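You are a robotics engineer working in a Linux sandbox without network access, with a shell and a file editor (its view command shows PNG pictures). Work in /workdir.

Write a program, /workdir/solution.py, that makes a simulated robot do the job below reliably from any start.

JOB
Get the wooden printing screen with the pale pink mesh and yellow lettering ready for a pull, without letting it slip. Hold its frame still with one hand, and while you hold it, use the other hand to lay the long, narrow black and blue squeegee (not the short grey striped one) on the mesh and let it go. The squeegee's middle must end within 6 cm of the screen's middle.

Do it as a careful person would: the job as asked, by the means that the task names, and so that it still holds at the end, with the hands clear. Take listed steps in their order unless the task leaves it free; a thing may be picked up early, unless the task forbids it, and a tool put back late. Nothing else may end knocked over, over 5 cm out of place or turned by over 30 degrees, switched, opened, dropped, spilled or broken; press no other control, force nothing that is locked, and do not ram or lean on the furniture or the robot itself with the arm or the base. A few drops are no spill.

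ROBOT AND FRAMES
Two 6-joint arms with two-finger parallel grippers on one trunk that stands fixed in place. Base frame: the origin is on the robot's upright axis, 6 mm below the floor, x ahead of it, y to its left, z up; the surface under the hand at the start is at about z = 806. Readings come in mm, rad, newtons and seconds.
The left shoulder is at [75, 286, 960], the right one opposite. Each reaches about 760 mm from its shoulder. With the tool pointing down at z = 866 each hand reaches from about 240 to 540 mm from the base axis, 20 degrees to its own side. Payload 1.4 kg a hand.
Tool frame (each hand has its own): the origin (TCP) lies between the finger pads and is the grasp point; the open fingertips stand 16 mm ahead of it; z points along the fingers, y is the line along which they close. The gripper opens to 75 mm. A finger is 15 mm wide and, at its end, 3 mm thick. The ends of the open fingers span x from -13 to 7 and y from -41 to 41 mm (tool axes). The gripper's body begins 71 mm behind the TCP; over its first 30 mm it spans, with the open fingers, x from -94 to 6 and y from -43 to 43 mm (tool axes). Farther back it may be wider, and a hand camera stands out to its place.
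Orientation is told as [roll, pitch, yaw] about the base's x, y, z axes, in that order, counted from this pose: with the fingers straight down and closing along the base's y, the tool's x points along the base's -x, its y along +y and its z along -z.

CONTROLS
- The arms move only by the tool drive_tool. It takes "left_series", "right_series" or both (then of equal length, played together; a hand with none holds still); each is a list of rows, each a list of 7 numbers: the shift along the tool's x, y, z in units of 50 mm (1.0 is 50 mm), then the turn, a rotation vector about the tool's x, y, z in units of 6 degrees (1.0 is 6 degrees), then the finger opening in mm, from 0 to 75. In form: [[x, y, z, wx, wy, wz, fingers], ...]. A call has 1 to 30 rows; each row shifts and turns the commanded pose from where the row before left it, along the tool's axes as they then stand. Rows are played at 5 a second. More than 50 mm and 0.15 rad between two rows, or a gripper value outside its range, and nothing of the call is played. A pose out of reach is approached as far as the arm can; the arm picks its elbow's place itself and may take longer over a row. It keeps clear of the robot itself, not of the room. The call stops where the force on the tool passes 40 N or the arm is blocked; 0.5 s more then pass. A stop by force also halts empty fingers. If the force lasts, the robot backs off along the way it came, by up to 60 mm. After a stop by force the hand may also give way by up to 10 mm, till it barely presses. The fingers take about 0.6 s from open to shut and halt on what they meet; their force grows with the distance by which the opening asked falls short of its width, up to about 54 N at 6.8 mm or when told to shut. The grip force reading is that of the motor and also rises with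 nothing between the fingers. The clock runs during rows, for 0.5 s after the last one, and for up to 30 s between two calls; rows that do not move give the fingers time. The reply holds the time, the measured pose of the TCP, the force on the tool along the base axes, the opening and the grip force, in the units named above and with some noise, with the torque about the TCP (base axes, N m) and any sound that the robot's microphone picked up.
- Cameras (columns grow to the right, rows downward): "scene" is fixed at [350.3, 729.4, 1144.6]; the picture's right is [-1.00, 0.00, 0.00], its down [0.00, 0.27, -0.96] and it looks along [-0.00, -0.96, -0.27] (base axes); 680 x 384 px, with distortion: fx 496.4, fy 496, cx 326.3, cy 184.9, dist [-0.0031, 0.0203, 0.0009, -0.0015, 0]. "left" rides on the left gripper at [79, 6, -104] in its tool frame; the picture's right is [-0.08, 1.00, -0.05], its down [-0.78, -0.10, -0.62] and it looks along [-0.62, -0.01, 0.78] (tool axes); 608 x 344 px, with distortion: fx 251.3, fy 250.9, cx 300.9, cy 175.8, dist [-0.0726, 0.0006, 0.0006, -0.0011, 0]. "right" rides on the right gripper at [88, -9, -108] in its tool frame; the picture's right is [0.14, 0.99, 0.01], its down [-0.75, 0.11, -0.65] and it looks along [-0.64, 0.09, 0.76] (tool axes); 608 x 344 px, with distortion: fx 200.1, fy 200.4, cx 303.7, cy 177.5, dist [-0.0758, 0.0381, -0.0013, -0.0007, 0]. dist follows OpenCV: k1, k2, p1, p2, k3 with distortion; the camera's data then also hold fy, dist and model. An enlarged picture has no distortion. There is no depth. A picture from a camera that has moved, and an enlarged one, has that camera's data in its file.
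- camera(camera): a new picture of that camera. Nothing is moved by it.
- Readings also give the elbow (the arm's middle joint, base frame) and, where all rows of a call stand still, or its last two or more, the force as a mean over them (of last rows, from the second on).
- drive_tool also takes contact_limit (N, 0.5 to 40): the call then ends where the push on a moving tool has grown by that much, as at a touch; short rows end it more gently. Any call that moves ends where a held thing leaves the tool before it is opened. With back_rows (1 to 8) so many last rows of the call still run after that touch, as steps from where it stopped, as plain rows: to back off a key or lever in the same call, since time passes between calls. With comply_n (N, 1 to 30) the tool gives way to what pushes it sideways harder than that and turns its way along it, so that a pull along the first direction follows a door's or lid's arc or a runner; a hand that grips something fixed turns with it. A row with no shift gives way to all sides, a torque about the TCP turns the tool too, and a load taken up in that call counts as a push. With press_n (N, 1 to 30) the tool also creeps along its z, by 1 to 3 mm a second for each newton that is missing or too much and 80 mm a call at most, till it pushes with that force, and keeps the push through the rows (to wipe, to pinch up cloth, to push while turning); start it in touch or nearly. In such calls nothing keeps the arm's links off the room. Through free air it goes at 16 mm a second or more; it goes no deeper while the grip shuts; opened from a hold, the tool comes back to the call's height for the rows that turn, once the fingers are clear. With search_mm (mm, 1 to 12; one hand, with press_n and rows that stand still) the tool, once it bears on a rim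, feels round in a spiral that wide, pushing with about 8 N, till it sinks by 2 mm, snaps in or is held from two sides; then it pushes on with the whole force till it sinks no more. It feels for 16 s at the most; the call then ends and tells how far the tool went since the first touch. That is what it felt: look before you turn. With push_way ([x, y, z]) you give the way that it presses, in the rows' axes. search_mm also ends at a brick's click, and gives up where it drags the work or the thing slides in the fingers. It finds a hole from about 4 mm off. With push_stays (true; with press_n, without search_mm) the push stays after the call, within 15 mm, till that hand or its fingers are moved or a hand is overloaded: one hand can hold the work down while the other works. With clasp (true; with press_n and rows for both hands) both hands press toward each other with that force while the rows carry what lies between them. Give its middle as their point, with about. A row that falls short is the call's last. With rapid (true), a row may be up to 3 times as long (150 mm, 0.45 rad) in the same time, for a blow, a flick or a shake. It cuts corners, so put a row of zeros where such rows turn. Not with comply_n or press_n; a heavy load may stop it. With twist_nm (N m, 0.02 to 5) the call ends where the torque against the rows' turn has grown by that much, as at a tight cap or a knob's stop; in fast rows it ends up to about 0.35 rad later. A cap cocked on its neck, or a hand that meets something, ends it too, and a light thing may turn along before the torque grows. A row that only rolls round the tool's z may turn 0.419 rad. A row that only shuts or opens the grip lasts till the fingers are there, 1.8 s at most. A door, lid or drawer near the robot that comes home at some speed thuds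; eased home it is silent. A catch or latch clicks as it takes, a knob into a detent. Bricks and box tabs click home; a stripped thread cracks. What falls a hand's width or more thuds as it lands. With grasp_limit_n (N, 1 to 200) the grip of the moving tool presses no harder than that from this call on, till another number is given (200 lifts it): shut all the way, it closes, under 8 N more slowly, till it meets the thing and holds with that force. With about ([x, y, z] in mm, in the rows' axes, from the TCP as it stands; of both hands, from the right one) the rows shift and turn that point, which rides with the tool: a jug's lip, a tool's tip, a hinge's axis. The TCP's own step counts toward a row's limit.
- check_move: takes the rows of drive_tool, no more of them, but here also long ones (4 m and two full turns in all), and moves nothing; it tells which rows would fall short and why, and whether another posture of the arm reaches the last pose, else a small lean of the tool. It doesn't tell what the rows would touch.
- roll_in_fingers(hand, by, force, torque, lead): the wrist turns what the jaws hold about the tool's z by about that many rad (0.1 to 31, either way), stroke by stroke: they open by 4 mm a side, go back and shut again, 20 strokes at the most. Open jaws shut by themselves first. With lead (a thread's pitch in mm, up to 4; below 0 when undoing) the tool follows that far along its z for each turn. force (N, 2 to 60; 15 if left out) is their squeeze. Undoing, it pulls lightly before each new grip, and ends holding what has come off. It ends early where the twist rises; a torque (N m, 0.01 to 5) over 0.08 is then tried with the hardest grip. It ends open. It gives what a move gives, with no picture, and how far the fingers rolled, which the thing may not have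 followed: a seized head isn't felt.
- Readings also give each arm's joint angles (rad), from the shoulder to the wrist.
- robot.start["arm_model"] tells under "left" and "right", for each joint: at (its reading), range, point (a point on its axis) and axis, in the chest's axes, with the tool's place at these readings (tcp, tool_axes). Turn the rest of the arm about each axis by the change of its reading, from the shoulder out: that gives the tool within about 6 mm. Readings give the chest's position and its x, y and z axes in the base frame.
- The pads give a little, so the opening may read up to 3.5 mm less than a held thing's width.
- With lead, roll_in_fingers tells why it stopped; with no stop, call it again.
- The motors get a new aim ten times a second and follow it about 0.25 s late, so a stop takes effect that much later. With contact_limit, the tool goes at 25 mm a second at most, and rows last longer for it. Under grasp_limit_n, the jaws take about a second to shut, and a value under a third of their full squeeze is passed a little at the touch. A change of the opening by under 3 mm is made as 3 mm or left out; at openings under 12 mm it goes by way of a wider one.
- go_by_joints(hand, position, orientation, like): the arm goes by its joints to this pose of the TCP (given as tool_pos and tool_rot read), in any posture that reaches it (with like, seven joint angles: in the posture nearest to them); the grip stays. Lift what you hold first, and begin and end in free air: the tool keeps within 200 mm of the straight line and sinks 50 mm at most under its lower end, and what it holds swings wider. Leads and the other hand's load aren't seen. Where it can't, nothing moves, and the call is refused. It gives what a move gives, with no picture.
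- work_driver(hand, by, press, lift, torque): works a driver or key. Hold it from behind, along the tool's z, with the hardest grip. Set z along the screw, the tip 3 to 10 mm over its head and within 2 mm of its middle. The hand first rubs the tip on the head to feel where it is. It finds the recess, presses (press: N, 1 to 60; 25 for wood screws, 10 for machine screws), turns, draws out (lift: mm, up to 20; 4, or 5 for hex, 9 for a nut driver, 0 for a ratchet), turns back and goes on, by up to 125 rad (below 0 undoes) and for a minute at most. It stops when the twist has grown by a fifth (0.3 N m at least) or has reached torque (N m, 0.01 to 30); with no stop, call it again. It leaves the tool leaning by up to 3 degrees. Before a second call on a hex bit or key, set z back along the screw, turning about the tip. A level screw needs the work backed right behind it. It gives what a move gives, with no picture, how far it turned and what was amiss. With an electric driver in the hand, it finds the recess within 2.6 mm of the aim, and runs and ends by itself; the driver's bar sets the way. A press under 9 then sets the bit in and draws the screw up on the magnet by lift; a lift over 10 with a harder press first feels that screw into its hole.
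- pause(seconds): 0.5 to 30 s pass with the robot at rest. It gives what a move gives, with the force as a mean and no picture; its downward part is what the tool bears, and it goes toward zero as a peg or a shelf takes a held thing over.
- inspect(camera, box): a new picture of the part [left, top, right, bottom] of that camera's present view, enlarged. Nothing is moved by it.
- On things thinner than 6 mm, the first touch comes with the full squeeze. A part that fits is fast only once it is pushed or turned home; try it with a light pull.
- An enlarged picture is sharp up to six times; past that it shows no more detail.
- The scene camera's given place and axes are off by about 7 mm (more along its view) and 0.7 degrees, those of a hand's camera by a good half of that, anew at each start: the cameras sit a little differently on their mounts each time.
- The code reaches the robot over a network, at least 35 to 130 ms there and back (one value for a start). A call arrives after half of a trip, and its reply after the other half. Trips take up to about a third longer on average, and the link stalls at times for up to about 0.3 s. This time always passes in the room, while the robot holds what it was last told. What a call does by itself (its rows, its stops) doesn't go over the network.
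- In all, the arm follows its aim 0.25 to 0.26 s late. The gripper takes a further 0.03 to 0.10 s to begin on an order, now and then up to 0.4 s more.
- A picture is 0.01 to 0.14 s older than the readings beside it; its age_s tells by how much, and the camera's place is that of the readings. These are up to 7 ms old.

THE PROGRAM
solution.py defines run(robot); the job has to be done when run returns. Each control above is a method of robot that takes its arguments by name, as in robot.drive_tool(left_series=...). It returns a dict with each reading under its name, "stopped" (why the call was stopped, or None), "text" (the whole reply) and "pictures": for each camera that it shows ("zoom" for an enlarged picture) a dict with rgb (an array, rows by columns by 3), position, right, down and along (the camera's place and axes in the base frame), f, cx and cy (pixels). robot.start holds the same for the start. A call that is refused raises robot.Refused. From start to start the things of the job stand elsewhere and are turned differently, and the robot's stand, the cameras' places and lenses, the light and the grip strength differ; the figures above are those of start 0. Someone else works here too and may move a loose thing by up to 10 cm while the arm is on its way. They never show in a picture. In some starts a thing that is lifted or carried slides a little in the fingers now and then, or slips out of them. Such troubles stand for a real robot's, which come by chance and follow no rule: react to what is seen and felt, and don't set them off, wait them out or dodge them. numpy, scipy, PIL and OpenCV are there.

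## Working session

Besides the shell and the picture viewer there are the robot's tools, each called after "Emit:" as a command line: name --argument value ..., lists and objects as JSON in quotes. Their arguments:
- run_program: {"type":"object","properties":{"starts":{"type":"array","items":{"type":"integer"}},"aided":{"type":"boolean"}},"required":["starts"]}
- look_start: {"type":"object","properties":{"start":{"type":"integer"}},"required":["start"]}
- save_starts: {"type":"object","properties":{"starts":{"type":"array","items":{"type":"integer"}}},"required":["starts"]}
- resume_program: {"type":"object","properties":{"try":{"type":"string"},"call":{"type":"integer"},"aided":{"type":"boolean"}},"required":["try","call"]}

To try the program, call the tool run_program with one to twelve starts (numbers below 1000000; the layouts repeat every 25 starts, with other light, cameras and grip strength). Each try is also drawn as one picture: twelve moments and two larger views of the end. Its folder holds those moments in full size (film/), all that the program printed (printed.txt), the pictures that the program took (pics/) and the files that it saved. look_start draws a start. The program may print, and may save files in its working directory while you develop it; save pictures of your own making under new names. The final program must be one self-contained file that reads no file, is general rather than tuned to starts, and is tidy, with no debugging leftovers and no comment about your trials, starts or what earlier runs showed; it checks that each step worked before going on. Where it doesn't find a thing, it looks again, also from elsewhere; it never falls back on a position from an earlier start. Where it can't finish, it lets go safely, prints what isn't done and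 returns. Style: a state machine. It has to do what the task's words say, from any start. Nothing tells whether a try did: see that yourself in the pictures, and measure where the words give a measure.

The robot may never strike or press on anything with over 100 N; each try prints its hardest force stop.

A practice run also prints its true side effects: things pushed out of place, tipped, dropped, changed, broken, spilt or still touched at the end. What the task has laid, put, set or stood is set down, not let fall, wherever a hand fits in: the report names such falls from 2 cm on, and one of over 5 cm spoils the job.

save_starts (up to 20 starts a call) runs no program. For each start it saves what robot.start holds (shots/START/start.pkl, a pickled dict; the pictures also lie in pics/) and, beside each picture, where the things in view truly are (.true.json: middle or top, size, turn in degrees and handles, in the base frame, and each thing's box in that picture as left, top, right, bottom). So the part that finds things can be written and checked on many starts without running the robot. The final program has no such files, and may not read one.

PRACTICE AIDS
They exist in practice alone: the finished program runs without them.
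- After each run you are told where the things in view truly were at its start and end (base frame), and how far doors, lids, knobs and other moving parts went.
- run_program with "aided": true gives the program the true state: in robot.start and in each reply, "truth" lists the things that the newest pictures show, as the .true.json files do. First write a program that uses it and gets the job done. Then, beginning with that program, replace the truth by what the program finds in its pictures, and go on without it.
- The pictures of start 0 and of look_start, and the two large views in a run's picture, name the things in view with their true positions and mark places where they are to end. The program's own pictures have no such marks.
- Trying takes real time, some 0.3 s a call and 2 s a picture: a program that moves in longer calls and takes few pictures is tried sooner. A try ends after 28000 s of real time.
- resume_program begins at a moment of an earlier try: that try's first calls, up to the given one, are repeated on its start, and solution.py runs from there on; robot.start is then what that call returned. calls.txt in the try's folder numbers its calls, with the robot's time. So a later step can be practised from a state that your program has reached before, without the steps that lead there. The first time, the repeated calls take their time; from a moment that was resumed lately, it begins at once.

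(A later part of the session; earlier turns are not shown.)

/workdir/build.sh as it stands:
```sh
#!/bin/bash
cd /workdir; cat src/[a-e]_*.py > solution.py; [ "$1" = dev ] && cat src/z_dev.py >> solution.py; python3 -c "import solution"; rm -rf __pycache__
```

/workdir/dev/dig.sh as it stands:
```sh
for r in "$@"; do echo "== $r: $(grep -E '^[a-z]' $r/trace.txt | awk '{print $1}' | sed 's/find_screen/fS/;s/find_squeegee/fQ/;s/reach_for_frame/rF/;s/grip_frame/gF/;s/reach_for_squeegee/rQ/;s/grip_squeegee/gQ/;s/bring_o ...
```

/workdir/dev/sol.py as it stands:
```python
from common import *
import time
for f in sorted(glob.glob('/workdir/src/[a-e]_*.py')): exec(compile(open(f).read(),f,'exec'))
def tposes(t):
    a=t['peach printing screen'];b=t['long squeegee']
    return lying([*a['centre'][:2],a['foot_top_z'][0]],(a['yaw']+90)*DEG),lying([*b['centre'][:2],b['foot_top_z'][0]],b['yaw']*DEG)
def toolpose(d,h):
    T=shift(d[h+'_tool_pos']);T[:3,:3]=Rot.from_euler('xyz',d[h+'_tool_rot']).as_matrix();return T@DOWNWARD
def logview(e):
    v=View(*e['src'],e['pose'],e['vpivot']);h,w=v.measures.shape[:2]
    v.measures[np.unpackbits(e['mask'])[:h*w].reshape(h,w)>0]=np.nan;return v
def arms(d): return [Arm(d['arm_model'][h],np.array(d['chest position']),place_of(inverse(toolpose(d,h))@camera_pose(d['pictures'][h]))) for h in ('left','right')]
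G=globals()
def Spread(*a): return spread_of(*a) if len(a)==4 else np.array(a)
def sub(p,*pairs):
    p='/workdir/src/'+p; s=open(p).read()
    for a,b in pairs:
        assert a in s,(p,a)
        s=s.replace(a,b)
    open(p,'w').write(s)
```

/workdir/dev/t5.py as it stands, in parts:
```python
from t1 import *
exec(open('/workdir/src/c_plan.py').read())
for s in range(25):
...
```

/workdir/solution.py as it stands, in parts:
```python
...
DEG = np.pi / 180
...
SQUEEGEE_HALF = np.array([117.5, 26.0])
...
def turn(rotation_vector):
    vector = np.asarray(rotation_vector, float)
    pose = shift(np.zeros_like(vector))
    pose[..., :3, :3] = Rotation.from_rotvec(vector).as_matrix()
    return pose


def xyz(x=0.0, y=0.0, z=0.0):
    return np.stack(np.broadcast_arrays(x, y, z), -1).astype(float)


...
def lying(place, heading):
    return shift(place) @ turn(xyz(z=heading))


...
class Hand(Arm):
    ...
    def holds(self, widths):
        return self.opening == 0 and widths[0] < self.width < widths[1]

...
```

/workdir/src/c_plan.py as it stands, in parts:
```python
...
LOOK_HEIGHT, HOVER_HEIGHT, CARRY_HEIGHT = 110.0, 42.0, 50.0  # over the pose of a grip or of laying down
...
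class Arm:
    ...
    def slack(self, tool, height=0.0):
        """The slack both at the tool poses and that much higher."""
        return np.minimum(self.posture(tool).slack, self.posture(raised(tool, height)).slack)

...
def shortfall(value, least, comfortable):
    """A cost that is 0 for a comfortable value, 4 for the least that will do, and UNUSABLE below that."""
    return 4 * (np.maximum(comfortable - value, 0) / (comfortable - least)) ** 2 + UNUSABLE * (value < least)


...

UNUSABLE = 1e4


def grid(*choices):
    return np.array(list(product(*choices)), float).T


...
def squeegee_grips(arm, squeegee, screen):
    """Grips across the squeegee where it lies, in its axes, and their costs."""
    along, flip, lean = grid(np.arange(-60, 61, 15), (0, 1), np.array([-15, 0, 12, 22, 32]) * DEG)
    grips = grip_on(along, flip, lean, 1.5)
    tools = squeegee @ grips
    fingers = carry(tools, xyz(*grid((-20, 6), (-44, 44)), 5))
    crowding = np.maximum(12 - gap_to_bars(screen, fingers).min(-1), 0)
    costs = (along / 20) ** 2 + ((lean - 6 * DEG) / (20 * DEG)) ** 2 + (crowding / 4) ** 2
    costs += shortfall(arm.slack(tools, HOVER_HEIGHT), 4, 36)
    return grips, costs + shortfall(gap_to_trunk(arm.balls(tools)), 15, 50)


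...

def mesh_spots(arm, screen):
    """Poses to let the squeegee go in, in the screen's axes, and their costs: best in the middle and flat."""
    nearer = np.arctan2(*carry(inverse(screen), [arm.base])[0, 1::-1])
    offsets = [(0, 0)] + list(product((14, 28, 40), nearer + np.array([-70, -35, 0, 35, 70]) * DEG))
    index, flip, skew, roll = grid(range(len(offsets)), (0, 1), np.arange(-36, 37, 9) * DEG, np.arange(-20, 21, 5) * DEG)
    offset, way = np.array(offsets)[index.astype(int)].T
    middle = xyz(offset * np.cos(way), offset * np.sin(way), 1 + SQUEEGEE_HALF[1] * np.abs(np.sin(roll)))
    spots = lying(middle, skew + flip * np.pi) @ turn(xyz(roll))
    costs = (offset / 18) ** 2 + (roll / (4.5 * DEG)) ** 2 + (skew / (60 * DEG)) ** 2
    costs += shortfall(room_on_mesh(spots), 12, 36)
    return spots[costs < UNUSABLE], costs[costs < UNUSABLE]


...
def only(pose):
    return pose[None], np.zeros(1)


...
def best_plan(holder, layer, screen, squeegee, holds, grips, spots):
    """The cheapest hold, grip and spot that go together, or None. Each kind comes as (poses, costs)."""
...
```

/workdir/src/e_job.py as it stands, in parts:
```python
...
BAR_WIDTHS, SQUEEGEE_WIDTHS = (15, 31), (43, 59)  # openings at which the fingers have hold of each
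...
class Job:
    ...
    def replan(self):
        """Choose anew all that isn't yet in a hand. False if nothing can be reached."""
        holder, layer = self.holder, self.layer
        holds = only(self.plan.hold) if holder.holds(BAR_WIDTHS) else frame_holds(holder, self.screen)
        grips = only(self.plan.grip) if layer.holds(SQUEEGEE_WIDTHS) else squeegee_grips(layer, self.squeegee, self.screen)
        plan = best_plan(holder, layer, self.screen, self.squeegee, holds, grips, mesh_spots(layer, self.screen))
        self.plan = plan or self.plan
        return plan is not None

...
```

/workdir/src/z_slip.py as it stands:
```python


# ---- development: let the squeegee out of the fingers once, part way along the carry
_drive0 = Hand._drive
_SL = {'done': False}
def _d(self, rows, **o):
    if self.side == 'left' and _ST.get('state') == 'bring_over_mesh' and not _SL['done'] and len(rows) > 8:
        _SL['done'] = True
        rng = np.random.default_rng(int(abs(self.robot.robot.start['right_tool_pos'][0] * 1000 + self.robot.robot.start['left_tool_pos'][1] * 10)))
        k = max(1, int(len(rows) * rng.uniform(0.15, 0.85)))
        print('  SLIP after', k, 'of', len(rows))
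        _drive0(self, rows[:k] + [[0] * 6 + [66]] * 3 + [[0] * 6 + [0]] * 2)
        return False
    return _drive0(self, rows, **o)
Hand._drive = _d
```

Emit:
run_program --starts '[407,408,409,410,411,412,413,414,416,417,418,419]' --aided true

```text
start 407: the program ran to its end; ended at 163 s after 89 calls; force stops 0; side effects: none; picture: runs/016_start407/film.png
truly, at the start (base frame, mm): peach printing screen middle [409.0, -38.0, 806.0], turned 93.0 degrees; long squeegee middle [369.0, 337.0, 805.0], turned -77.0 degrees; inky rag middle [645.0, -334.0, 801.0], its own corners [[669.0, -313.0, 794.0], [739.0, -372.0, 794.0], [684.0, -379.0, 795.0], [594.0, -253.0, 796.0]], 55% lying open; transfer offcut middle [643.0, -588.0, 794.0], its own corners [[557.0, -545.0, 794.0], [548.0, -601.0, 794.0], [730.0, -630.0, 794.0], [739.0, -575.0, 794.0]], 100% lying open; sponge middle [696.0, 320.0, 804.0]
truly, at the end (base frame, mm): peach printing screen middle [409.0, -39.0, 806.0], turned 93.0 degrees; long squeegee middle [399.0, -25.0, 807.0], turned 3.0 degrees; inky rag middle [645.0, -334.0, 801.0], its own corners [[669.0, -313.0, 794.0], [739.0, -372.0, 794.0], [684.0, -379.0, 795.0], [594.0, -253.0, 796.0]], 55% lying open; sponge middle [696.0, 320.0, 804.0]; sponge middle [716.0, 312.0, 824.0]
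21 states; The squeegee's middle is 14 mm from the screen's. Done: the squeegee lies in the middle of the mesh and both hands are clear.

start 408: the program ran to its end; ended at 149 s after 82 calls; force stops 0; side effects: none; picture: runs/016_start408/film.png
truly, at the start (base frame, mm): peach printing screen middle [478.0, -150.0, 805.0], turned 72.0 degrees; long squeegee middle [505.0, 125.0, 804.0], turned -160.0 degrees
truly, at the end (base frame, mm): peach printing screen middle [478.0, -152.0, 805.0], turned 72.0 degrees; long squeegee middle [482.0, -140.0, 806.0], turned 144.0 degrees; inky rag middle [715.0, -425.0, 800.0], its own corners [[742.0, -406.0, 793.0], [806.0, -472.0, 794.0], [750.0, -473.0, 795.0], [672.0, -340.0, 795.0]], 55% lying open
19 states; The squeegee's middle is 8 mm from the screen's. Done: the squeegee lies in the middle of the mesh and both hands are clear.

start 409: the program ran to its end; ended at 155 s after 86 calls; force stops 0; side effects: none; picture: runs/016_start409/film.png
truly, at the start (base frame, mm): peach printing screen middle [316.0, -80.0, 812.0], turned -172.0 degrees; long squeegee middle [332.0, 422.0, 811.0], turned -174.0 degrees; sponge middle [638.0, 321.0, 810.0]; sponge middle [658.0, 315.0, 830.0]; steel ruler middle [689.0, 428.0, 800.0], turned -169.0 degrees
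truly, at the end (base frame, mm): peach printing screen middle [317.0, -80.0, 812.0], turned -172.0 degrees; long squeegee middle [312.0, -78.0, 813.0], turned 116.0 degrees; sponge middle [638.0, 321.0, 810.0]; sponge middle [658.0, 315.0, 830.0]; inky rag middle [636.0, -335.0, 806.0], its own corners [[659.0, -311.0, 800.0], [733.0, -366.0, 800.0], [678.0, -376.0, 801.0], [579.0, -258.0, 801.0]], 55% lying open
20 states; The squeegee's middle is 2 mm from the screen's. Done: the squeegee lies in the middle of the mesh and both hands are clear.

start 410: the program ran to its end; ended at 155 s after 85 calls; force stops 0; side effects: none; picture: runs/016_start410/film.png
truly, at the start (base frame, mm): peach printing screen middle [441.0, -160.0, 819.0], turned 4.0 degrees; long squeegee middle [471.0, 199.0, 818.0], turned 43.0 degrees
truly, at the end (base frame, mm): peach printing screen middle [441.0, -160.0, 819.0], turned 4.0 degrees; long squeegee middle [439.0, -156.0, 820.0], turned -68.0 degrees; inky rag middle [766.0, -413.0, 813.0], its own corners [[790.0, -389.0, 807.0], [863.0, -444.0, 807.0], [808.0, -454.0, 808.0], [710.0, -335.0, 809.0]], 55% lying open
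20 states; The squeegee's middle is 9 mm from the screen's. Done: the squeegee lies in the middle of the mesh and both hands are clear.

start 411: the program ran to its end; ended at 95 s after 49 calls; force stops 0; side effects: long squeegee was dropped, not set down; long squeegee was let fall 5 cm into its place; picture: runs/016_start411/film.png
truly, at the start (base frame, mm): peach printing screen middle [540.0, -122.0, 804.0], turned -63.0 degrees; long squeegee middle [489.0, 103.0, 802.0], turned -178.0 degrees
truly, at the end (base frame, mm): peach printing screen middle [540.0, -121.0, 804.0], turned -64.0 degrees; long squeegee middle [528.0, -91.0, 804.0], turned -172.0 degrees; inky rag middle [804.0, -378.0, 798.0], its own corners [[827.0, -354.0, 792.0], [902.0, -407.0, 792.0], [847.0, -418.0, 793.0], [746.0, -302.0, 793.0]], 55% lying open
13 states; Not done: the squeegee was not laid in the middle of the held screen, as the squeegee is out of reach.

start 412: the program ran to its end; ended at 160 s after 87 calls; force stops 0; side effects: none; picture: runs/016_start412/film.png
truly, at the start (base frame, mm): peach printing screen middle [408.0, -148.0, 810.0], turned 5.0 degrees; long squeegee middle [481.0, 189.0, 809.0], turned -175.0 degrees
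truly, at the end (base frame, mm): peach printing screen middle [408.0, -148.0, 810.0], turned 5.0 degrees; long squeegee middle [408.0, -149.0, 811.0], turned 113.0 degrees; inky rag middle [675.0, -353.0, 804.0], its own corners [[700.0, -333.0, 798.0], [767.0, -397.0, 798.0], [711.0, -400.0, 799.0], [628.0, -270.0, 800.0]], 55% lying open; transfer offcut middle [659.0, -607.0, 798.0], its own corners [[575.0, -560.0, 798.0], [563.0, -614.0, 798.0], [744.0, -654.0, 798.0], [756.0, -599.0, 798.0]], 100% lying open
21 states; The squeegee's middle is 2 mm from the screen's. Done: the squeegee lies in the middle of the mesh and both hands are clear.

start 413: the program ran to its end; ended at 164 s after 94 calls; force stops 0; side effects: none; picture: runs/016_start413/film.png
truly, at the start (base frame, mm): peach printing screen middle [386.0, -166.0, 821.0], turned -99.0 degrees; long squeegee middle [375.0, 48.0, 819.0], turned -16.0 degrees; inky rag middle [594.0, -439.0, 815.0], its own corners [[619.0, -418.0, 809.0], [688.0, -479.0, 809.0], [632.0, -484.0, 810.0], [545.0, -357.0, 810.0]], 55% lying open
truly, at the end (base frame, mm): peach printing screen middle [386.0, -166.0, 821.0], turned -99.0 degrees; long squeegee middle [375.0, -151.0, 822.0], turned -18.0 degrees; inky rag middle [594.0, -439.0, 815.0], its own corners [[619.0, -418.0, 809.0], [688.0, -479.0, 809.0], [632.0, -484.0, 810.0], [545.0, -357.0, 810.0]], 55% lying open; ink spatula middle [781.0, -428.0, 910.0], turned 17.0 degrees; sponge middle [660.0, 214.0, 818.0]; ink tub middle [805.0, -440.0, 859.0], turned -92.0 degrees; inky plastic bag middle [804.0, -440.0, 842.0]; sponge middle [680.0, 205.0, 839.0]; blank transfer sheet middle [864.0, -263.0, 809.0], its own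 corners [[721.0, -164.0, 809.0], [716.0, -354.0, 809.0], [1006.0, -362.0, 808.0], [1011.0, -172.0, 809.0]], 100% lying open; transfer offcut middle [587.0, -693.0, 809.0], its own corners [[501.0, -648.0, 808.0], [491.0, -703.0, 808.0], [673.0, -737.0, 809.0], [683.0, -682.0, 809.0]], 100% lying open; wrapper scrap middle [777.0, -577.0, 809.0], its own corners [[753.0, -561.0, 810.0], [755.0, -596.0, 810.0], [801.0, -594.0, 809.0], [799.0, -558.0, 809.0]], 100% lying open; steel ruler middle [722.0, 314.0, 809.0], turned -175.0 degrees
20 states; The squeegee's middle is 23 mm from the screen's. Done: the squeegee lies in the middle of the mesh and both hands are clear.

start 414: the program ran to its end; ended at 147 s after 80 calls; force stops 0; side effects: none; picture: runs/016_start414/film.png
truly, at the start (base frame, mm): peach printing screen middle [407.0, -129.0, 806.0], turned -101.0 degrees; long squeegee middle [365.0, 122.0, 804.0], turned 177.0 degrees; inky rag middle [686.0, -359.0, 800.0], its own corners [[708.0, -335.0, 794.0], [783.0, -389.0, 794.0], [728.0, -400.0, 795.0], [628.0, -283.0, 795.0]], 55% lying open; sponge middle [678.0, 297.0, 803.0]
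truly, at the end (base frame, mm): peach printing screen middle [407.0, -129.0, 806.0], turned -101.0 degrees; long squeegee middle [416.0, -119.0, 807.0], turned 160.0 degrees; inky rag middle [686.0, -359.0, 800.0], its own corners [[708.0, -335.0, 794.0], [783.0, -389.0, 794.0], [728.0, -400.0, 795.0], [628.0, -283.0, 795.0]], 55% lying open; sponge middle [678.0, 297.0, 803.0]; sponge middle [698.0, 291.0, 823.0]
19 states; The squeegee's middle is 15 mm from the screen's. Done: the squeegee lies in the middle of the mesh and both hands are clear.

start 416: the program ran to its end; ended at 160 s after 87 calls; force stops 0; side effects: none; picture: runs/016_start416/film.png
truly, at the start (base frame, mm): peach printing screen middle [530.0, -191.0, 811.0], turned -118.0 degrees; long squeegee middle [528.0, 223.0, 810.0], turned -108.0 degrees
truly, at the end (base frame, mm): peach printing screen middle [531.0, -191.0, 811.0], turned -118.0 degrees; long squeegee middle [514.0, 7.0, 828.0], turned -80.0 degrees; inky rag middle [771.0, -450.0, 805.0], its own corners [[797.0, -429.0, 799.0], [865.0, -491.0, 799.0], [809.0, -496.0, 800.0], [723.0, -367.0, 801.0]], 55% lying open
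17 states; Not done: the squeegee was not laid in the middle of the held screen, as the middle of the screen is out of reach.

start 417: the program ran to its end; ended at 140 s after 81 calls; force stops 0; side effects: none; picture: runs/016_start417/film.png
truly, at the start (base frame, mm): peach printing screen middle [500.0, -225.0, 816.0], turned -172.0 degrees; long squeegee middle [477.0, 239.0, 814.0], turned -2.0 degrees
truly, at the end (base frame, mm): peach printing screen middle [500.0, -225.0, 816.0], turned -172.0 degrees; long squeegee middle [482.0, -206.0, 816.0], turned -64.0 degrees; inky rag middle [776.0, -448.0, 810.0], its own corners [[800.0, -426.0, 804.0], [871.0, -486.0, 804.0], [815.0, -492.0, 805.0], [724.0, -367.0, 805.0]], 55% lying open
19 states; The squeegee's middle is 20 mm from the screen's. Done: the squeegee lies in the middle of the mesh and both hands are clear.

start 418: the program ran to its end; ended at 168 s after 95 calls; force stops 0; side effects: none; picture: runs/016_start418/film.png
truly, at the start (base frame, mm): peach printing screen middle [467.0, -146.0, 815.0], turned 86.0 degrees; long squeegee middle [410.0, 140.0, 813.0], turned 26.0 degrees
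truly, at the end (base frame, mm): peach printing screen middle [468.0, -146.0, 815.0], turned 86.0 degrees; long squeegee middle [463.0, -137.0, 816.0], turned -22.0 degrees; inky rag middle [740.0, -459.0, 809.0], its own corners [[763.0, -435.0, 803.0], [838.0, -488.0, 803.0], [783.0, -499.0, 804.0], [681.0, -383.0, 804.0]], 55% lying open; cotton test cloth middle [398.0, 602.0, 803.0], its own corners [[252.0, 706.0, 803.0], [271.0, 487.0, 803.0], [530.0, 507.0, 805.0], [511.0, 726.0, 807.0]], 100% lying open; sponge middle [728.0, 197.0, 812.0]; sponge middle [748.0, 191.0, 833.0]
21 states; The squeegee's middle is 13 mm from the screen's. Done: the squeegee lies in the middle of the mesh and both hands are clear.

start 419: the program ran to its end; ended at 145 s after 83 calls; force stops 0; side effects: none; picture: runs/016_start419/film.png
truly, at the start (base frame, mm): peach printing screen middle [556.0, -143.0, 813.0], turned 92.0 degrees; long squeegee middle [416.0, 120.0, 811.0], turned -83.0 degrees
truly, at the end (base frame, mm): peach printing screen middle [556.0, -143.0, 813.0], turned 92.0 degrees; long squeegee middle [546.0, -143.0, 814.0], turned -24.0 degrees; inky rag middle [789.0, -502.0, 807.0], its own corners [[813.0, -480.0, 801.0], [886.0, -536.0, 801.0], [830.0, -545.0, 802.0], [735.0, -424.0, 802.0]], 55% lying open; cotton test cloth middle [501.0, 574.0, 801.0], its own corners [[360.0, 686.0, 801.0], [368.0, 465.0, 801.0], [628.0, 473.0, 803.0], [619.0, 693.0, 805.0]], 100% lying open
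19 states; The squeegee's middle is 18 mm from the screen's. Done: the squeegee lies in the middle of the mesh and both hands are clear.
```

```bash
cd /workdir && for s in 411 416; do echo == $s; grep PLAN runs/016_start$s/trace.txt | head -2; sed -n '/SLIP/,$p' runs/016_start$s/trace.txt | cut -c1-170; done; for r in runs/016_*; do echo $r $(grep SLIP $r/trace.txt) $(grep -A3 SLIP $r/trace.txt | grep "TRUE long"); done
```

```text
== 411
  PLAN hold [-123. -110.] h25| grip s30 l32 h1->14| off [-9.9 26.2] skew -18 roll 15 room 23 slack 18
  PLAN hold [-123. -110.] h25| grip s30 l32 h1->4| off [-5.  13.1] skew -27 roll 10 room 20 slack 21
  SLIP after 9 of 12
  TRUE long  [528.0, -91.0, 804.0] -172.0 0 [793.0, 815.0]
    mv l [  37.7 -202.6   -5.2] err [ 6.3 25.8 29.1] [-0.3 -3.4  0.4] F [-0.3, 1.5, -0.4]
bring_over_mesh #37 t74 w 0.0 22.1
recover_squeegee #39 t75 w 0.0 22.1
    mv l [ 0.  0. 42.] err [ 2.3 -1.3  2.1] [-0.3 -0.5  0.1] F [-0.3, 0.2, -0.6]
  grip l (75.0,) 74.9 0.0 [-1.1, 0.1, 0.0] z 934.7 1.8s
    mv l [-68.1  81.1  17.4] err [ 0.3 -2.1 -7.8] [0.8 0.4 0.3] F [5.0, -4.7, 1.4]
  L13 left S sup 0.83 n 114 err [ -1.9 -15.5   6.7] -0.6 truetilt 0 tilt [ 1.1 -0.3] t1.5
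  L14 left Q sup 0.97 n 58 err [  0.5 -12.7   3.4] -0.2 truetilt 0 tilt [-0.8  0.7] t1.3
reach_for_squeegee #44 t82 w 74.9 22.1
give_up #44 t82 w 74.9 22.1
  grip l (75.0,) 74.9 0.0 [4.9, -4.5, 1.1] z 944.2 4.7s
let_frame_go #45 t87 w 74.9 22.1
  TRUE peach [540.0, -121.0, 804.0] -64.0 0 [791.0, 816.0]
    mv l [-104.2  225.9   55.8] err [2.7 3.7 1.9] [ 0.1 -0.2 -0.5] F [1.6, -1.1, 0.2]
  grip r (75.0,) 74.9 0.1 [-0.9, -0.5, -0.5] z 814.0 2.0s
    mv r [  0.   0. 136.] err [-1.  -0.1 -9.9] [-0.1  1.4 -0. ] F [0.9, 0.0, -2.8]
    mv r [1.  0.1 9.9] err [ 0.1  0.1 -0.5] [ 0.2 -0.1  0. ] F [0.0, -0.2, -2.1]
  mount [(5, array([ 0.9,  7. , -0.7]), array([1.4, 2.7, 0. ])), (3, array([ 2.1, -1.4, -7.1]), array([-0.1, -3. , -0. ]))]
Not done: the squeegee was not laid in the middle of the held screen, as the squeegee is out of reach.
== 416
  PLAN hold [ -38. -114.] h-29| grip s60 l32 h68->-45| off [-15.9  23.1] skew -18 roll 0 room 24 slack 14
  PLAN hold [ -38. -114.] h-32| grip s60 l32 h68->-48| off [-17.4  22. ] skew -18 roll 0 room 22 slack 7
  SLIP after 8 of 19
  TRUE long  [496.0, 32.0, 826.0] -84.0 10 [796.0, 857.0]
    mv l [ -10.3 -329.7    4. ] err [  8.8 201.9  10.7] [ -0.3  -0.  -40.2] F [1.0, -0.8, -1.2]
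bring_over_mesh #49 t95 w 0.0 22.8
recover_squeegee #51 t96 w 0.0 22.8
    mv l [ 0.  0. 42.] err [-0.4 -0.1 -1.8] [-0.1 -0.2 -0. ] F [-0.1, -0.1, -1.9]
  grip l (75.0,) 74.8 0.2 [-0.6, 0.2, -1.1] z 920.0 1.8s
    mv l [-72.8 -15.6  43.2] err [ 1.6 -0.1 10.4] [-1.1 -1.2 -0.3] F [-3.0, 3.2, -0.9]
  L17 left S sup 0.81 n 104 err [-20.7 -10.   -8.5] -3.2 truetilt 0 tilt [-1.4 -0.9] t1.4
  L18 left Q sup 0.92 n 55 err [  6.7 -10.1 -12.7] -0.2 truetilt 10 tilt [ 3.  -2.9] t1.1
  L19 left Q sup 0.98 n 54 err [ -0.4 -10.5  -0.9] -4.3 truetilt 10 tilt [ 8.8 -7.4] t0.5
reach_for_squeegee #56 t104 w 74.8 22.8
  PLAN hold [ -38. -114.] h-32| grip s-60 l32 h-86->-48| off [-17.4  22. ] skew -18 roll 0 room 22 slack 9
    mv l [ 71.5  19.9 -41.1] err [-1.8  0.5  1.7] [ 0.8 -0.   0.4] F [-8.9, 1.8, -1.8]
  L20 left S sup 0.88 n 88 err [-10.9 -12.8   4.5] -2.4 truetilt 0 tilt [1.4 1.9] t1.4
  L21 left Q sup 0.88 n 57 err [  0.3 -24.   -3.5] -3.2 truetilt 10 tilt [ 4.9 -0.5] t0.9
  L22 left Q sup 0.96 n 54 err [-0.4 -9.3 -2.9] -3.3 truetilt 10 tilt [ 7.9 -4.4] t0.5
    mv l [  0.6   0.7 -70.7] err [-0.7 -1.2 -6.5] [-0.   1.1 -0.5] F [3.3, -0.1, 0.1]
    mv l [0.7 1.2 6.5] err [-0.2 -0.3 -3.8] [-0.1  0.1  0. ] F [11.2, -2.3, -0.2]
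    mv l [0.2 0.3 3.8] err [-1.9 -0.  -2.6] [-0.1  0.4  0. ] F [2.1, -0.5, -1.7]
  L23 left S sup 0.72 n 35 err [-13.7 -10.4  -2.5] -2.2 truetilt 0 tilt [-0.2  0.1] t1.6
  L24 left Q sup 0.85 n 55 err [ 0.5 -8.8 -7.3] -2.6 truetilt 10 tilt [3.5 2.4] t1.1
  L25 left Q sup 0.92 n 55 err [-0.  -7.4 -1.4] -3.3 truetilt 10 tilt [ 7.9 -4. ] t0.6
    mv l [2.2 1.9 4.2] err [ 1.  -1.   4.3] [-0.2 -0.6  0.1] F [5.4, -2.1, -0.7]
    mv l [-1.   1.  -4.3] err [-1.   0.   3.5] [-0.  -0.2 -0. ] F [-3.1, -0.7, -1.2]
    mv l [ 1.  -0.  -3.5] err [-0.7  0.2  3.5] [-0.  -0.2  0. ] F [1.4, -0.4, 0.5]
    mv l [  0.7  -0.2 -17.5] err [2.8 0.  6.4] [-0.1 -0.8 -0. ] F [0.0, -0.5, 1.6]
    mv l [ -2.8  -0.  -26.4] err [ 0.3 -0.5  1.3] [ 0.1 -0.  -0.2] F [2.2, -0.4, 1.3]
grip_squeegee #69 t128 w 74.8 22.8
  L26 left Q sup 0.86 n 49 err [-0.6 -8.9 -6. ] -2.8 truetilt 10 tilt [5.  0.9] t0.7
  L27 left Q sup 0.94 n 55 err [ -0.2 -13.8  -4.6] -2.4 truetilt 10 tilt [7.  9.8] t0.7
    mv l [ -2.   -6.2 -15.3] err [-2.6  7.2  4.2] [-1.   2.3  0.9] F [2.5, 4.6, 6.2]
    mv l [ 2.6 -7.2 -4.2] err [-2.7  6.2  4.3] [0.3 1.4 1.2] F [-1.8, 7.8, 13.2]
    mv l [ 2.7 -6.2 -4.3] err [-2.9  5.7  4.5] [0.3 1.1 0.8] F [-4.0, 9.9, 15.8]
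  TRUE long  [503.0, 16.0, 830.0] -84.0 9 [800.0, 860.0]
  grip l (0,) 53.6 52.1 [-3.8, 4.1, 8.4] z 822.6 1.6s
lift #75 t135 w 53.6 22.8
  TRUE long  [492.0, 20.0, 830.0] -84.0 7 [806.0, 855.0]
    mv l [ 0.  0. 50.] err [-10.5   4.  -43.3] [ 3.   3.2 -0.1] F [1.0, -1.3, -5.4]
  TRUE long  [498.0, 16.0, 852.0] -83.0 15 [819.0, 886.0]
    mv l [10.5 -4.  43.3] err [-5.2  2.7 -4.4] [ 1.5  0.8 -0.4] F [0.7, -1.7, -4.1]
bring_over_mesh #77 t138 w 51.6 22.8
  L28 left Q sup 0.84 n 27 err [-487.1  -16.4 -857.4] 82.9 truetilt 15 tilt [ -0.1 -16.5] t0.6
  inhand pinch [-48.4   0.   14.7] -> [-62.6   0.2  13.2] rot [ 0.1 16.7 -0.1]
  L29 left S sup 0.88 n 24 err [-10.2  -9.3  -1.9] -2.9 truetilt 0 tilt [-0.6 -0. ] t1.6
give_up #79 t139 w 51.6 22.8
  TRUE long  [511.0, 7.0, 846.0] -83.0 16 [819.0, 872.0]
  touch [ 13.4  -8.5 -11.8] [-1.0, 1.0, 3.7]
  TRUE long  [514.0, 8.0, 828.0] -80.0 11 [796.0, 860.0]
  grip l (75.0,) 74.8 0.0 [-1.1, 0.4, 2.0] z 856.9 1.5s
let_frame_go #81 t148 w 74.8 22.8
    mv l [ 0.   0.  53.1] err [  1.   -0.5 -13. ] [ 0.3  0.6 -0. ] F [0.4, -0.4, -2.0]
    mv l [-1.   0.5 13. ] err [-0.3  0.5  1. ] [-0.  -0.1 -0. ] F [-0.5, -0.8, -2.8]
  TRUE long  [514.0, 7.0, 828.0] -80.0 11 [796.0, 860.0]
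    mv l [-177.4  152.1   89. ] err [-0.9  0.5  3.5] [ 0.1 -0.6 -0.2] F [0.9, -0.2, 0.0]
  grip r (75.0,) 74.8 0.1 [-0.5, 1.6, 0.5] z 822.6 1.7s
    mv r [  0.    0.  127.4] err [-0.1  0.6 -9. ] [-0.1  1.3  0. ] F [-1.6, -0.9, -1.9]
    mv r [ 0.1 -0.6  9. ] err [-0.1  0.4  0.9] [-0.   0.   0.1] F [-0.7, 0.2, -1.6]
  mount [(10, array([4.6, 1.4, 1.4]), array([0.1, 3.5, 0. ])), (3, array([ 4. ,  1.4, -5.2]), array([-0.9, -3.5, -0. ]))]
Not done: the squeegee was not laid in the middle of the held screen, as the middle of the screen is out of reach.
runs/016_start407 SLIP after 10 of 21 TRUE long [396.0, 196.0, 805.0] -35.0 0 [794.0, 816.0]
runs/016_start408 SLIP after 8 of 13 TRUE long [495.0, -34.0, 829.0] 162.0 0 [818.0, 840.0]
runs/016_start409 SLIP after 19 of 24 TRUE long [325.0, 1.0, 826.0] 128.0 7 [800.0, 851.0]
runs/016_start410 SLIP after 4 of 23 TRUE long [471.0, 178.0, 818.0] 35.0 0 [807.0, 829.0]
runs/016_start411 SLIP after 9 of 12 TRUE long [528.0, -91.0, 804.0] -172.0 0 [793.0, 815.0]
runs/016_start412 SLIP after 8 of 16 TRUE long [445.0, -3.0, 834.0] 150.0 0 [823.0, 845.0]
runs/016_start413 SLIP after 10 of 15 TRUE long [372.0, -91.0, 830.0] -16.0 21 [811.0, 850.0]
runs/016_start414 SLIP after 8 of 13 TRUE long [388.0, -61.0, 807.0] 175.0 0 [796.0, 818.0]
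runs/016_start416 SLIP after 8 of 19 TRUE long [496.0, 32.0, 826.0] -84.0 10 [796.0, 857.0]
runs/016_start417 SLIP after 15 of 22 TRUE long [497.0, -86.0, 836.0] -55.0 9 [805.0, 866.0]
runs/016_start418 SLIP after 2 of 18 TRUE long [395.0, 194.0, 813.0] 22.0 0 [802.0, 824.0]
runs/016_start419 SLIP after 12 of 17 TRUE long [520.0, -79.0, 828.0] -35.0 7 [803.0, 853.0]
```

```bash
cd /workdir && bash dev/dig.sh runs/016_* | cut -c1-260
```

```text
== runs/016_start407: fS fQ rF gF rQ gQ lift B B recover_squeegee rQ rQ gQ lift B B B D O C E 
== runs/016_start408: fS fQ rF gF rQ gQ lift B B recover_squeegee rQ gQ lift B B D O C E 
== runs/016_start409: fS fQ rF gF rQ rQ gQ lift B B recover_squeegee rQ gQ lift B B D O C E 
== runs/016_start410: fS fQ rF gF rQ gQ lift B B recover_squeegee rQ gQ lift B B B D O C E 
== runs/016_start411: fS fQ rF gF rQ gQ lift B B recover_squeegee rQ give_up E 
== runs/016_start412: fS fQ rF gF rQ rQ gQ lift B B recover_squeegee rQ gQ lift B B B D O C E 
== runs/016_start413: fS fQ rF gF rQ rQ gQ lift B B recover_squeegee rQ gQ lift B B D O C E 
== runs/016_start414: fS fQ rF gF rQ gQ lift B B recover_squeegee rQ gQ lift B B D O C E 
== runs/016_start416: fS fQ rF gF rQ rQ gQ lift B B recover_squeegee rQ gQ lift B give_up E 
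== runs/016_start417: fS fQ rF gF rQ gQ lift B B recover_squeegee rQ gQ lift B B D O C E 
== runs/016_start418: fS fQ rF gF rQ rQ gQ lift B B recover_squeegee rQ gQ lift B B B D O C E 
== runs/016_start419: fS fQ rF gF rQ gQ lift B B recover_squeegee rQ gQ lift B B D O C E 
```

```bash
cd /workdir/dev && export OMP_NUM_THREADS=1 && grep -n "slid_to_height\|def look_at\|grasp_limit_n" ../src/e_job.py && cat > ed.py <<'E'
from sol import *
sub('c_plan.py',
("grid(np.arange(-60, 61, 15), (0, 1)","grid(np.arange(-90, 91, 15), (0, 1)"),
("""    costs += shortfall(arm.slack(tools, HOVER_HEIGHT), 4, 36)
""","""    costs += shortfall(arm.slack(tools, HOVER_HEIGHT), 4, 36) + LAST_RESORT * (np.abs(along) > 60)  # it droops there
"""),
("UNUSABLE = 1e4\n","LAST_RESORT, UNUSABLE = 100.0, 1e4  # costs\n"),
("""def mesh_spots(arm, screen):""","""def mesh_spots(arm, screen, pitches):"""),
("""    index, flip, skew, roll = grid(range(len(offsets)), (0, 1), np.arange(-36, 37, 9) * DEG, np.arange(-20, 21, 5) * DEG)
    offset, way = np.array(offsets)[index.astype(int)].T
    middle = xyz(offset * np.cos(way), offset * np.sin(way), 1 + SQUEEGEE_HALF[1] * np.abs(np.sin(roll)))
    spots = lying(middle, skew + flip * np.pi) @ turn(xyz(roll))
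    costs = (offset / 18) ** 2 + (roll / (4.5 * DEG)) ** 2 + (skew / (60 * DEG)) ** 2
""","""    skews, rolls = np.arange(-36, 37, 9) * DEG, np.arange(-20, 21, 5) * DEG
    index, flip, skew, pitch, roll = grid(range(len(offsets)), (0, 1), skews, pitches, rolls)
    offset, way = np.array(offsets)[index.astype(int)].T
    middle = xyz(offset * np.cos(way), offset * np.sin(way), 1 + SQUEEGEE_HALF @ np.abs(np.sin([pitch, roll])))
    spots = lying(middle, skew + flip * np.pi) @ turn(xyz(y=pitch)) @ turn(xyz(roll))
    costs = (offset / 18) ** 2 + (skew / (60 * DEG)) ** 2 + (pitch / (1.2 * DEG)) ** 2 + (roll / (4.5 * DEG)) ** 2
"""))
sub('e_job.py',
("""        grips = only(self.plan.grip) if layer.holds(SQUEEGEE_WIDTHS) else squeegee_grips(layer, self.squeegee, self.screen)
        plan = best_plan(holder, layer, self.screen, self.squeegee, holds, grips, mesh_spots(layer, self.screen))
""","""        if layer.holds(SQUEEGEE_WIDTHS):
            grips, spots = only(self.plan.grip), mesh_spots(layer, self.screen, np.arange(-21, 22, 7) * DEG)
        else:
            grips, spots = squeegee_grips(layer, self.squeegee, self.screen), mesh_spots(layer, self.screen, [0])
        plan = best_plan(holder, layer, self.screen, self.squeegee, holds, grips, spots)
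"""))
E
python3 ed.py; cd ..; ./build.sh dev && cat src/z_slip.py >> solution.py && echo built
```

```text
18:def slid_to_height(pose, view, height):
80:    def look_at(self, place):
181:        hand.grip(0, grasp_limit_n=16)
183:            hand.grip(0, grasp_limit_n=32)
290:                spot = inverse(screen) @ slid_to_height(self.squeegee, view, place_of(screen)[2] + MESH_HEIGHT)
built
```

Emit:
run_program --starts '[411,416,415,420,421,422,423,424,440,441,436,444]' --aided true

```text
start 411: the program ran to its end; ended at 157 s after 87 calls; force stops 0; side effects: none; picture: runs/017_start411/film.png
truly, at the start (base frame, mm): peach printing screen middle [540.0, -122.0, 804.0], turned -63.0 degrees; long squeegee middle [489.0, 103.0, 802.0], turned -178.0 degrees
truly, at the end (base frame, mm): peach printing screen middle [540.0, -121.0, 804.0], turned -64.0 degrees; long squeegee middle [543.0, -123.0, 804.0], turned 171.0 degrees; inky rag middle [804.0, -378.0, 798.0], its own corners [[827.0, -354.0, 792.0], [902.0, -407.0, 792.0], [847.0, -418.0, 793.0], [746.0, -302.0, 793.0]], 55% lying open
20 states; The squeegee's middle is 3 mm from the screen's. Done: the squeegee lies in the middle of the mesh and both hands are clear.

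start 416: the program ran to its end; ended at 153 s after 85 calls; force stops 0; side effects: none; picture: runs/017_start416/film.png
truly, at the start (base frame, mm): peach printing screen middle [530.0, -191.0, 811.0], turned -118.0 degrees; long squeegee middle [528.0, 223.0, 810.0], turned -108.0 degrees
truly, at the end (base frame, mm): peach printing screen middle [530.0, -191.0, 811.0], turned -118.0 degrees; long squeegee middle [527.0, -170.0, 812.0], turned 135.0 degrees; inky rag middle [771.0, -450.0, 805.0], its own corners [[797.0, -429.0, 799.0], [865.0, -491.0, 799.0], [809.0, -496.0, 800.0], [723.0, -367.0, 801.0]], 55% lying open
20 states; The squeegee's middle is 20 mm from the screen's. Done: the squeegee lies in the middle of the mesh and both hands are clear.

start 415: the program ran to its end; ended at 159 s after 87 calls; force stops 0; side effects: none; picture: runs/017_start415/film.png
truly, at the start (base frame, mm): peach printing screen middle [431.0, -271.0, 816.0], turned -173.0 degrees; long squeegee middle [486.0, 194.0, 815.0], turned 64.0 degrees
truly, at the end (base frame, mm): peach printing screen middle [431.0, -270.0, 816.0], turned -173.0 degrees; long squeegee middle [387.0, -259.0, 817.0], turned -83.0 degrees; inky rag middle [740.0, -443.0, 811.0], its own corners [[764.0, -421.0, 804.0], [836.0, -478.0, 805.0], [781.0, -486.0, 806.0], [687.0, -363.0, 806.0]], 55% lying open; transfer offcut middle [747.0, -697.0, 804.0], its own corners [[659.0, -657.0, 804.0], [651.0, -712.0, 804.0], [835.0, -737.0, 804.0], [842.0, -681.0, 804.0]], 100% lying open; ink spatula middle [927.0, -422.0, 906.0], turned 20.0 degrees
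19 states; The squeegee's middle is 42 mm from the screen's. Done: the squeegee lies in the middle of the mesh and both hands are clear.

start 420: the program ran to its end; ended at 170 s after 96 calls; force stops 0; side effects: long squeegee was let fall 3 cm into its place; picture: runs/017_start420/film.png
truly, at the start (base frame, mm): peach printing screen middle [493.0, -165.0, 814.0], turned -75.0 degrees; long squeegee middle [497.0, 180.0, 812.0], turned 147.0 degrees
truly, at the end (base frame, mm): peach printing screen middle [493.0, -165.0, 814.0], turned -75.0 degrees; long squeegee middle [498.0, -172.0, 814.0], turned 168.0 degrees; inky rag middle [762.0, -349.0, 808.0], its own corners [[785.0, -326.0, 802.0], [858.0, -382.0, 802.0], [803.0, -391.0, 803.0], [706.0, -271.0, 803.0]], 55% lying open
22 states; Not done: the squeegee was not laid in the middle of the held screen, as the step 'bring over mesh' keeps going wrong.

start 421: the program ran to its end; ended at 162 s after 92 calls; force stops 0; side effects: none; picture: runs/017_start421/film.png
truly, at the start (base frame, mm): peach printing screen middle [534.0, -143.0, 820.0], turned -155.0 degrees; long squeegee middle [444.0, 190.0, 818.0], turned 26.0 degrees
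truly, at the end (base frame, mm): peach printing screen middle [534.0, -143.0, 820.0], turned -155.0 degrees; long squeegee middle [521.0, -135.0, 821.0], turned -47.0 degrees; inky rag middle [648.0, -471.0, 814.0], its own corners [[674.0, -452.0, 808.0], [738.0, -517.0, 808.0], [682.0, -519.0, 809.0], [604.0, -386.0, 809.0]], 55% lying open; ink spatula middle [835.0, -472.0, 909.0], turned 14.0 degrees; ink tub middle [858.0, -485.0, 858.0], turned -95.0 degrees; inky plastic bag middle [857.0, -485.0, 841.0]; blank transfer sheet middle [928.0, -313.0, 808.0], its own corners [[792.0, -205.0, 808.0], [775.0, -394.0, 808.0], [1064.0, -420.0, 808.0], [1081.0, -231.0, 808.0]], 100% lying open; transfer offcut middle [624.0, -724.0, 808.0], its own corners [[541.0, -674.0, 808.0], [528.0, -728.0, 808.0], [707.0, -774.0, 808.0], [721.0, -719.0, 808.0]], 100% lying open; wrapper scrap middle [821.0, -621.0, 809.0], its own corners [[799.0, -602.0, 810.0], [798.0, -638.0, 809.0], [844.0, -639.0, 808.0], [845.0, -603.0, 808.0]], 100% lying open
21 states; The squeegee's middle is 10 mm from the screen's. Done: the squeegee lies in the middle of the mesh and both hands are clear.

start 422: the program ran to its end; ended at 173 s after 93 calls; force stops 0; side effects: none; picture: runs/017_start422/film.png
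truly, at the start (base frame, mm): peach printing screen middle [543.0, -155.0, 806.0], turned -62.0 degrees; long squeegee middle [553.0, 193.0, 804.0], turned -41.0 degrees
truly, at the end (base frame, mm): peach printing screen middle [543.0, -154.0, 806.0], turned -62.0 degrees; long squeegee middle [527.0, -154.0, 807.0], turned 1.0 degrees; inky rag middle [790.0, -444.0, 800.0], its own corners [[815.0, -422.0, 794.0], [885.0, -482.0, 794.0], [829.0, -488.0, 795.0], [740.0, -362.0, 795.0]], 55% lying open
21 states; The squeegee's middle is 24 mm from the screen's. Done: the squeegee lies in the middle of the mesh and both hands are clear.

start 423: the program ran to its end; ended at 164 s after 92 calls; force stops 0; side effects: none; picture: runs/017_start423/film.png
truly, at the start (base frame, mm): peach printing screen middle [459.0, -183.0, 812.0], turned -172.0 degrees; long squeegee middle [434.0, 196.0, 810.0], turned 95.0 degrees
truly, at the end (base frame, mm): peach printing screen middle [459.0, -183.0, 812.0], turned -172.0 degrees; long squeegee middle [452.0, -169.0, 813.0], turned 115.0 degrees; inky rag middle [777.0, -436.0, 806.0], its own corners [[800.0, -413.0, 800.0], [875.0, -467.0, 800.0], [820.0, -477.0, 801.0], [720.0, -360.0, 801.0]], 55% lying open
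20 states; The squeegee's middle is 15 mm from the screen's. Done: the squeegee lies in the middle of the mesh and both hands are clear.

start 424: the program ran to its end; ended at 185 s after 101 calls; force stops 0; side effects: none; picture: runs/017_start424/film.png
truly, at the start (base frame, mm): peach printing screen middle [392.0, -136.0, 803.0], turned 95.0 degrees; long squeegee middle [477.0, 161.0, 802.0], turned 84.0 degrees; inky rag middle [649.0, -378.0, 797.0], its own corners [[672.0, -355.0, 791.0], [745.0, -411.0, 791.0], [690.0, -420.0, 792.0], [593.0, -300.0, 792.0]], 55% lying open
truly, at the end (base frame, mm): peach printing screen middle [392.0, -138.0, 803.0], turned 95.0 degrees; long squeegee middle [399.0, -124.0, 804.0], turned 167.0 degrees; sponge middle [662.0, 278.0, 801.0]; sponge middle [683.0, 271.0, 821.0]; inky rag middle [649.0, -378.0, 797.0], its own corners [[672.0, -355.0, 791.0], [745.0, -411.0, 791.0], [690.0, -420.0, 792.0], [593.0, -300.0, 792.0]], 55% lying open
22 states; The squeegee's middle is 15 mm from the screen's. Done: the squeegee lies in the middle of the mesh and both hands are clear.

start 440: the program ran to its end; ended at 149 s after 80 calls; force stops 0; side effects: none; picture: runs/017_start440/film.png
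truly, at the start (base frame, mm): peach printing screen middle [431.0, -271.0, 816.0], turned -173.0 degrees; long squeegee middle [486.0, 194.0, 815.0], turned 64.0 degrees
truly, at the end (base frame, mm): peach printing screen middle [431.0, -271.0, 816.0], turned -173.0 degrees; long squeegee middle [388.0, -254.0, 817.0], turned -74.0 degrees; inky rag middle [740.0, -443.0, 811.0], its own corners [[764.0, -421.0, 804.0], [836.0, -478.0, 805.0], [781.0, -486.0, 806.0], [687.0, -363.0, 806.0]], 55% lying open; transfer offcut middle [747.0, -697.0, 804.0], its own corners [[659.0, -657.0, 804.0], [651.0, -712.0, 804.0], [835.0, -737.0, 804.0], [842.0, -681.0, 804.0]], 100% lying open
19 states; The squeegee's middle is 41 mm from the screen's. Done: the squeegee lies in the middle of the mesh and both hands are clear.

start 441: the program ran to its end; ended at 158 s after 90 calls; force stops 0; side effects: none; picture: runs/017_start441/film.png
truly, at the start (base frame, mm): peach printing screen middle [530.0, -191.0, 811.0], turned -118.0 degrees; long squeegee middle [528.0, 223.0, 810.0], turned -108.0 degrees
truly, at the end (base frame, mm): peach printing screen middle [531.0, -191.0, 811.0], turned -118.0 degrees; long squeegee middle [528.0, -168.0, 812.0], turned 134.0 degrees; inky rag middle [771.0, -450.0, 805.0], its own corners [[797.0, -429.0, 799.0], [864.0, -492.0, 799.0], [809.0, -496.0, 800.0], [723.0, -367.0, 801.0]], 55% lying open
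20 states; The squeegee's middle is 22 mm from the screen's. Done: the squeegee lies in the middle of the mesh and both hands are clear.

start 436: the program ran to its end; ended at 101 s after 56 calls; force stops 0; side effects: long squeegee was let fall 4 cm into its place; picture: runs/017_start436/film.png
truly, at the start (base frame, mm): peach printing screen middle [540.0, -122.0, 804.0], turned -63.0 degrees; long squeegee middle [489.0, 103.0, 802.0], turned -178.0 degrees
truly, at the end (base frame, mm): peach printing screen middle [540.0, -122.0, 804.0], turned -63.0 degrees; long squeegee middle [539.0, -62.0, 804.0], turned -157.0 degrees; inky rag middle [804.0, -378.0, 798.0], its own corners [[827.0, -354.0, 792.0], [902.0, -407.0, 792.0], [847.0, -418.0, 793.0], [746.0, -302.0, 793.0]], 55% lying open
13 states; Not done: the squeegee was not laid in the middle of the held screen, as the squeegee is out of reach.

start 444: the program ran to its end; ended at 151 s after 81 calls; force stops 1, the hardest at 45 N; side effects: none; picture: runs/017_start444/film.png
truly, at the start (base frame, mm): peach printing screen middle [556.0, -143.0, 813.0], turned 92.0 degrees; long squeegee middle [416.0, 120.0, 811.0], turned -83.0 degrees
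truly, at the end (base frame, mm): peach printing screen middle [555.0, -144.0, 813.0], turned 92.0 degrees; long squeegee middle [540.0, -146.0, 814.0], turned -25.0 degrees; inky rag middle [789.0, -502.0, 807.0], its own corners [[813.0, -480.0, 801.0], [886.0, -536.0, 801.0], [830.0, -545.0, 802.0], [735.0, -424.0, 802.0]], 55% lying open; cotton test cloth middle [501.0, 574.0, 801.0], its own corners [[360.0, 686.0, 801.0], [368.0, 465.0, 801.0], [628.0, 473.0, 803.0], [619.0, 693.0, 805.0]], 100% lying open
19 states; The squeegee's middle is 24 mm from the screen's. Done: the squeegee lies in the middle of the mesh and both hands are clear.
```

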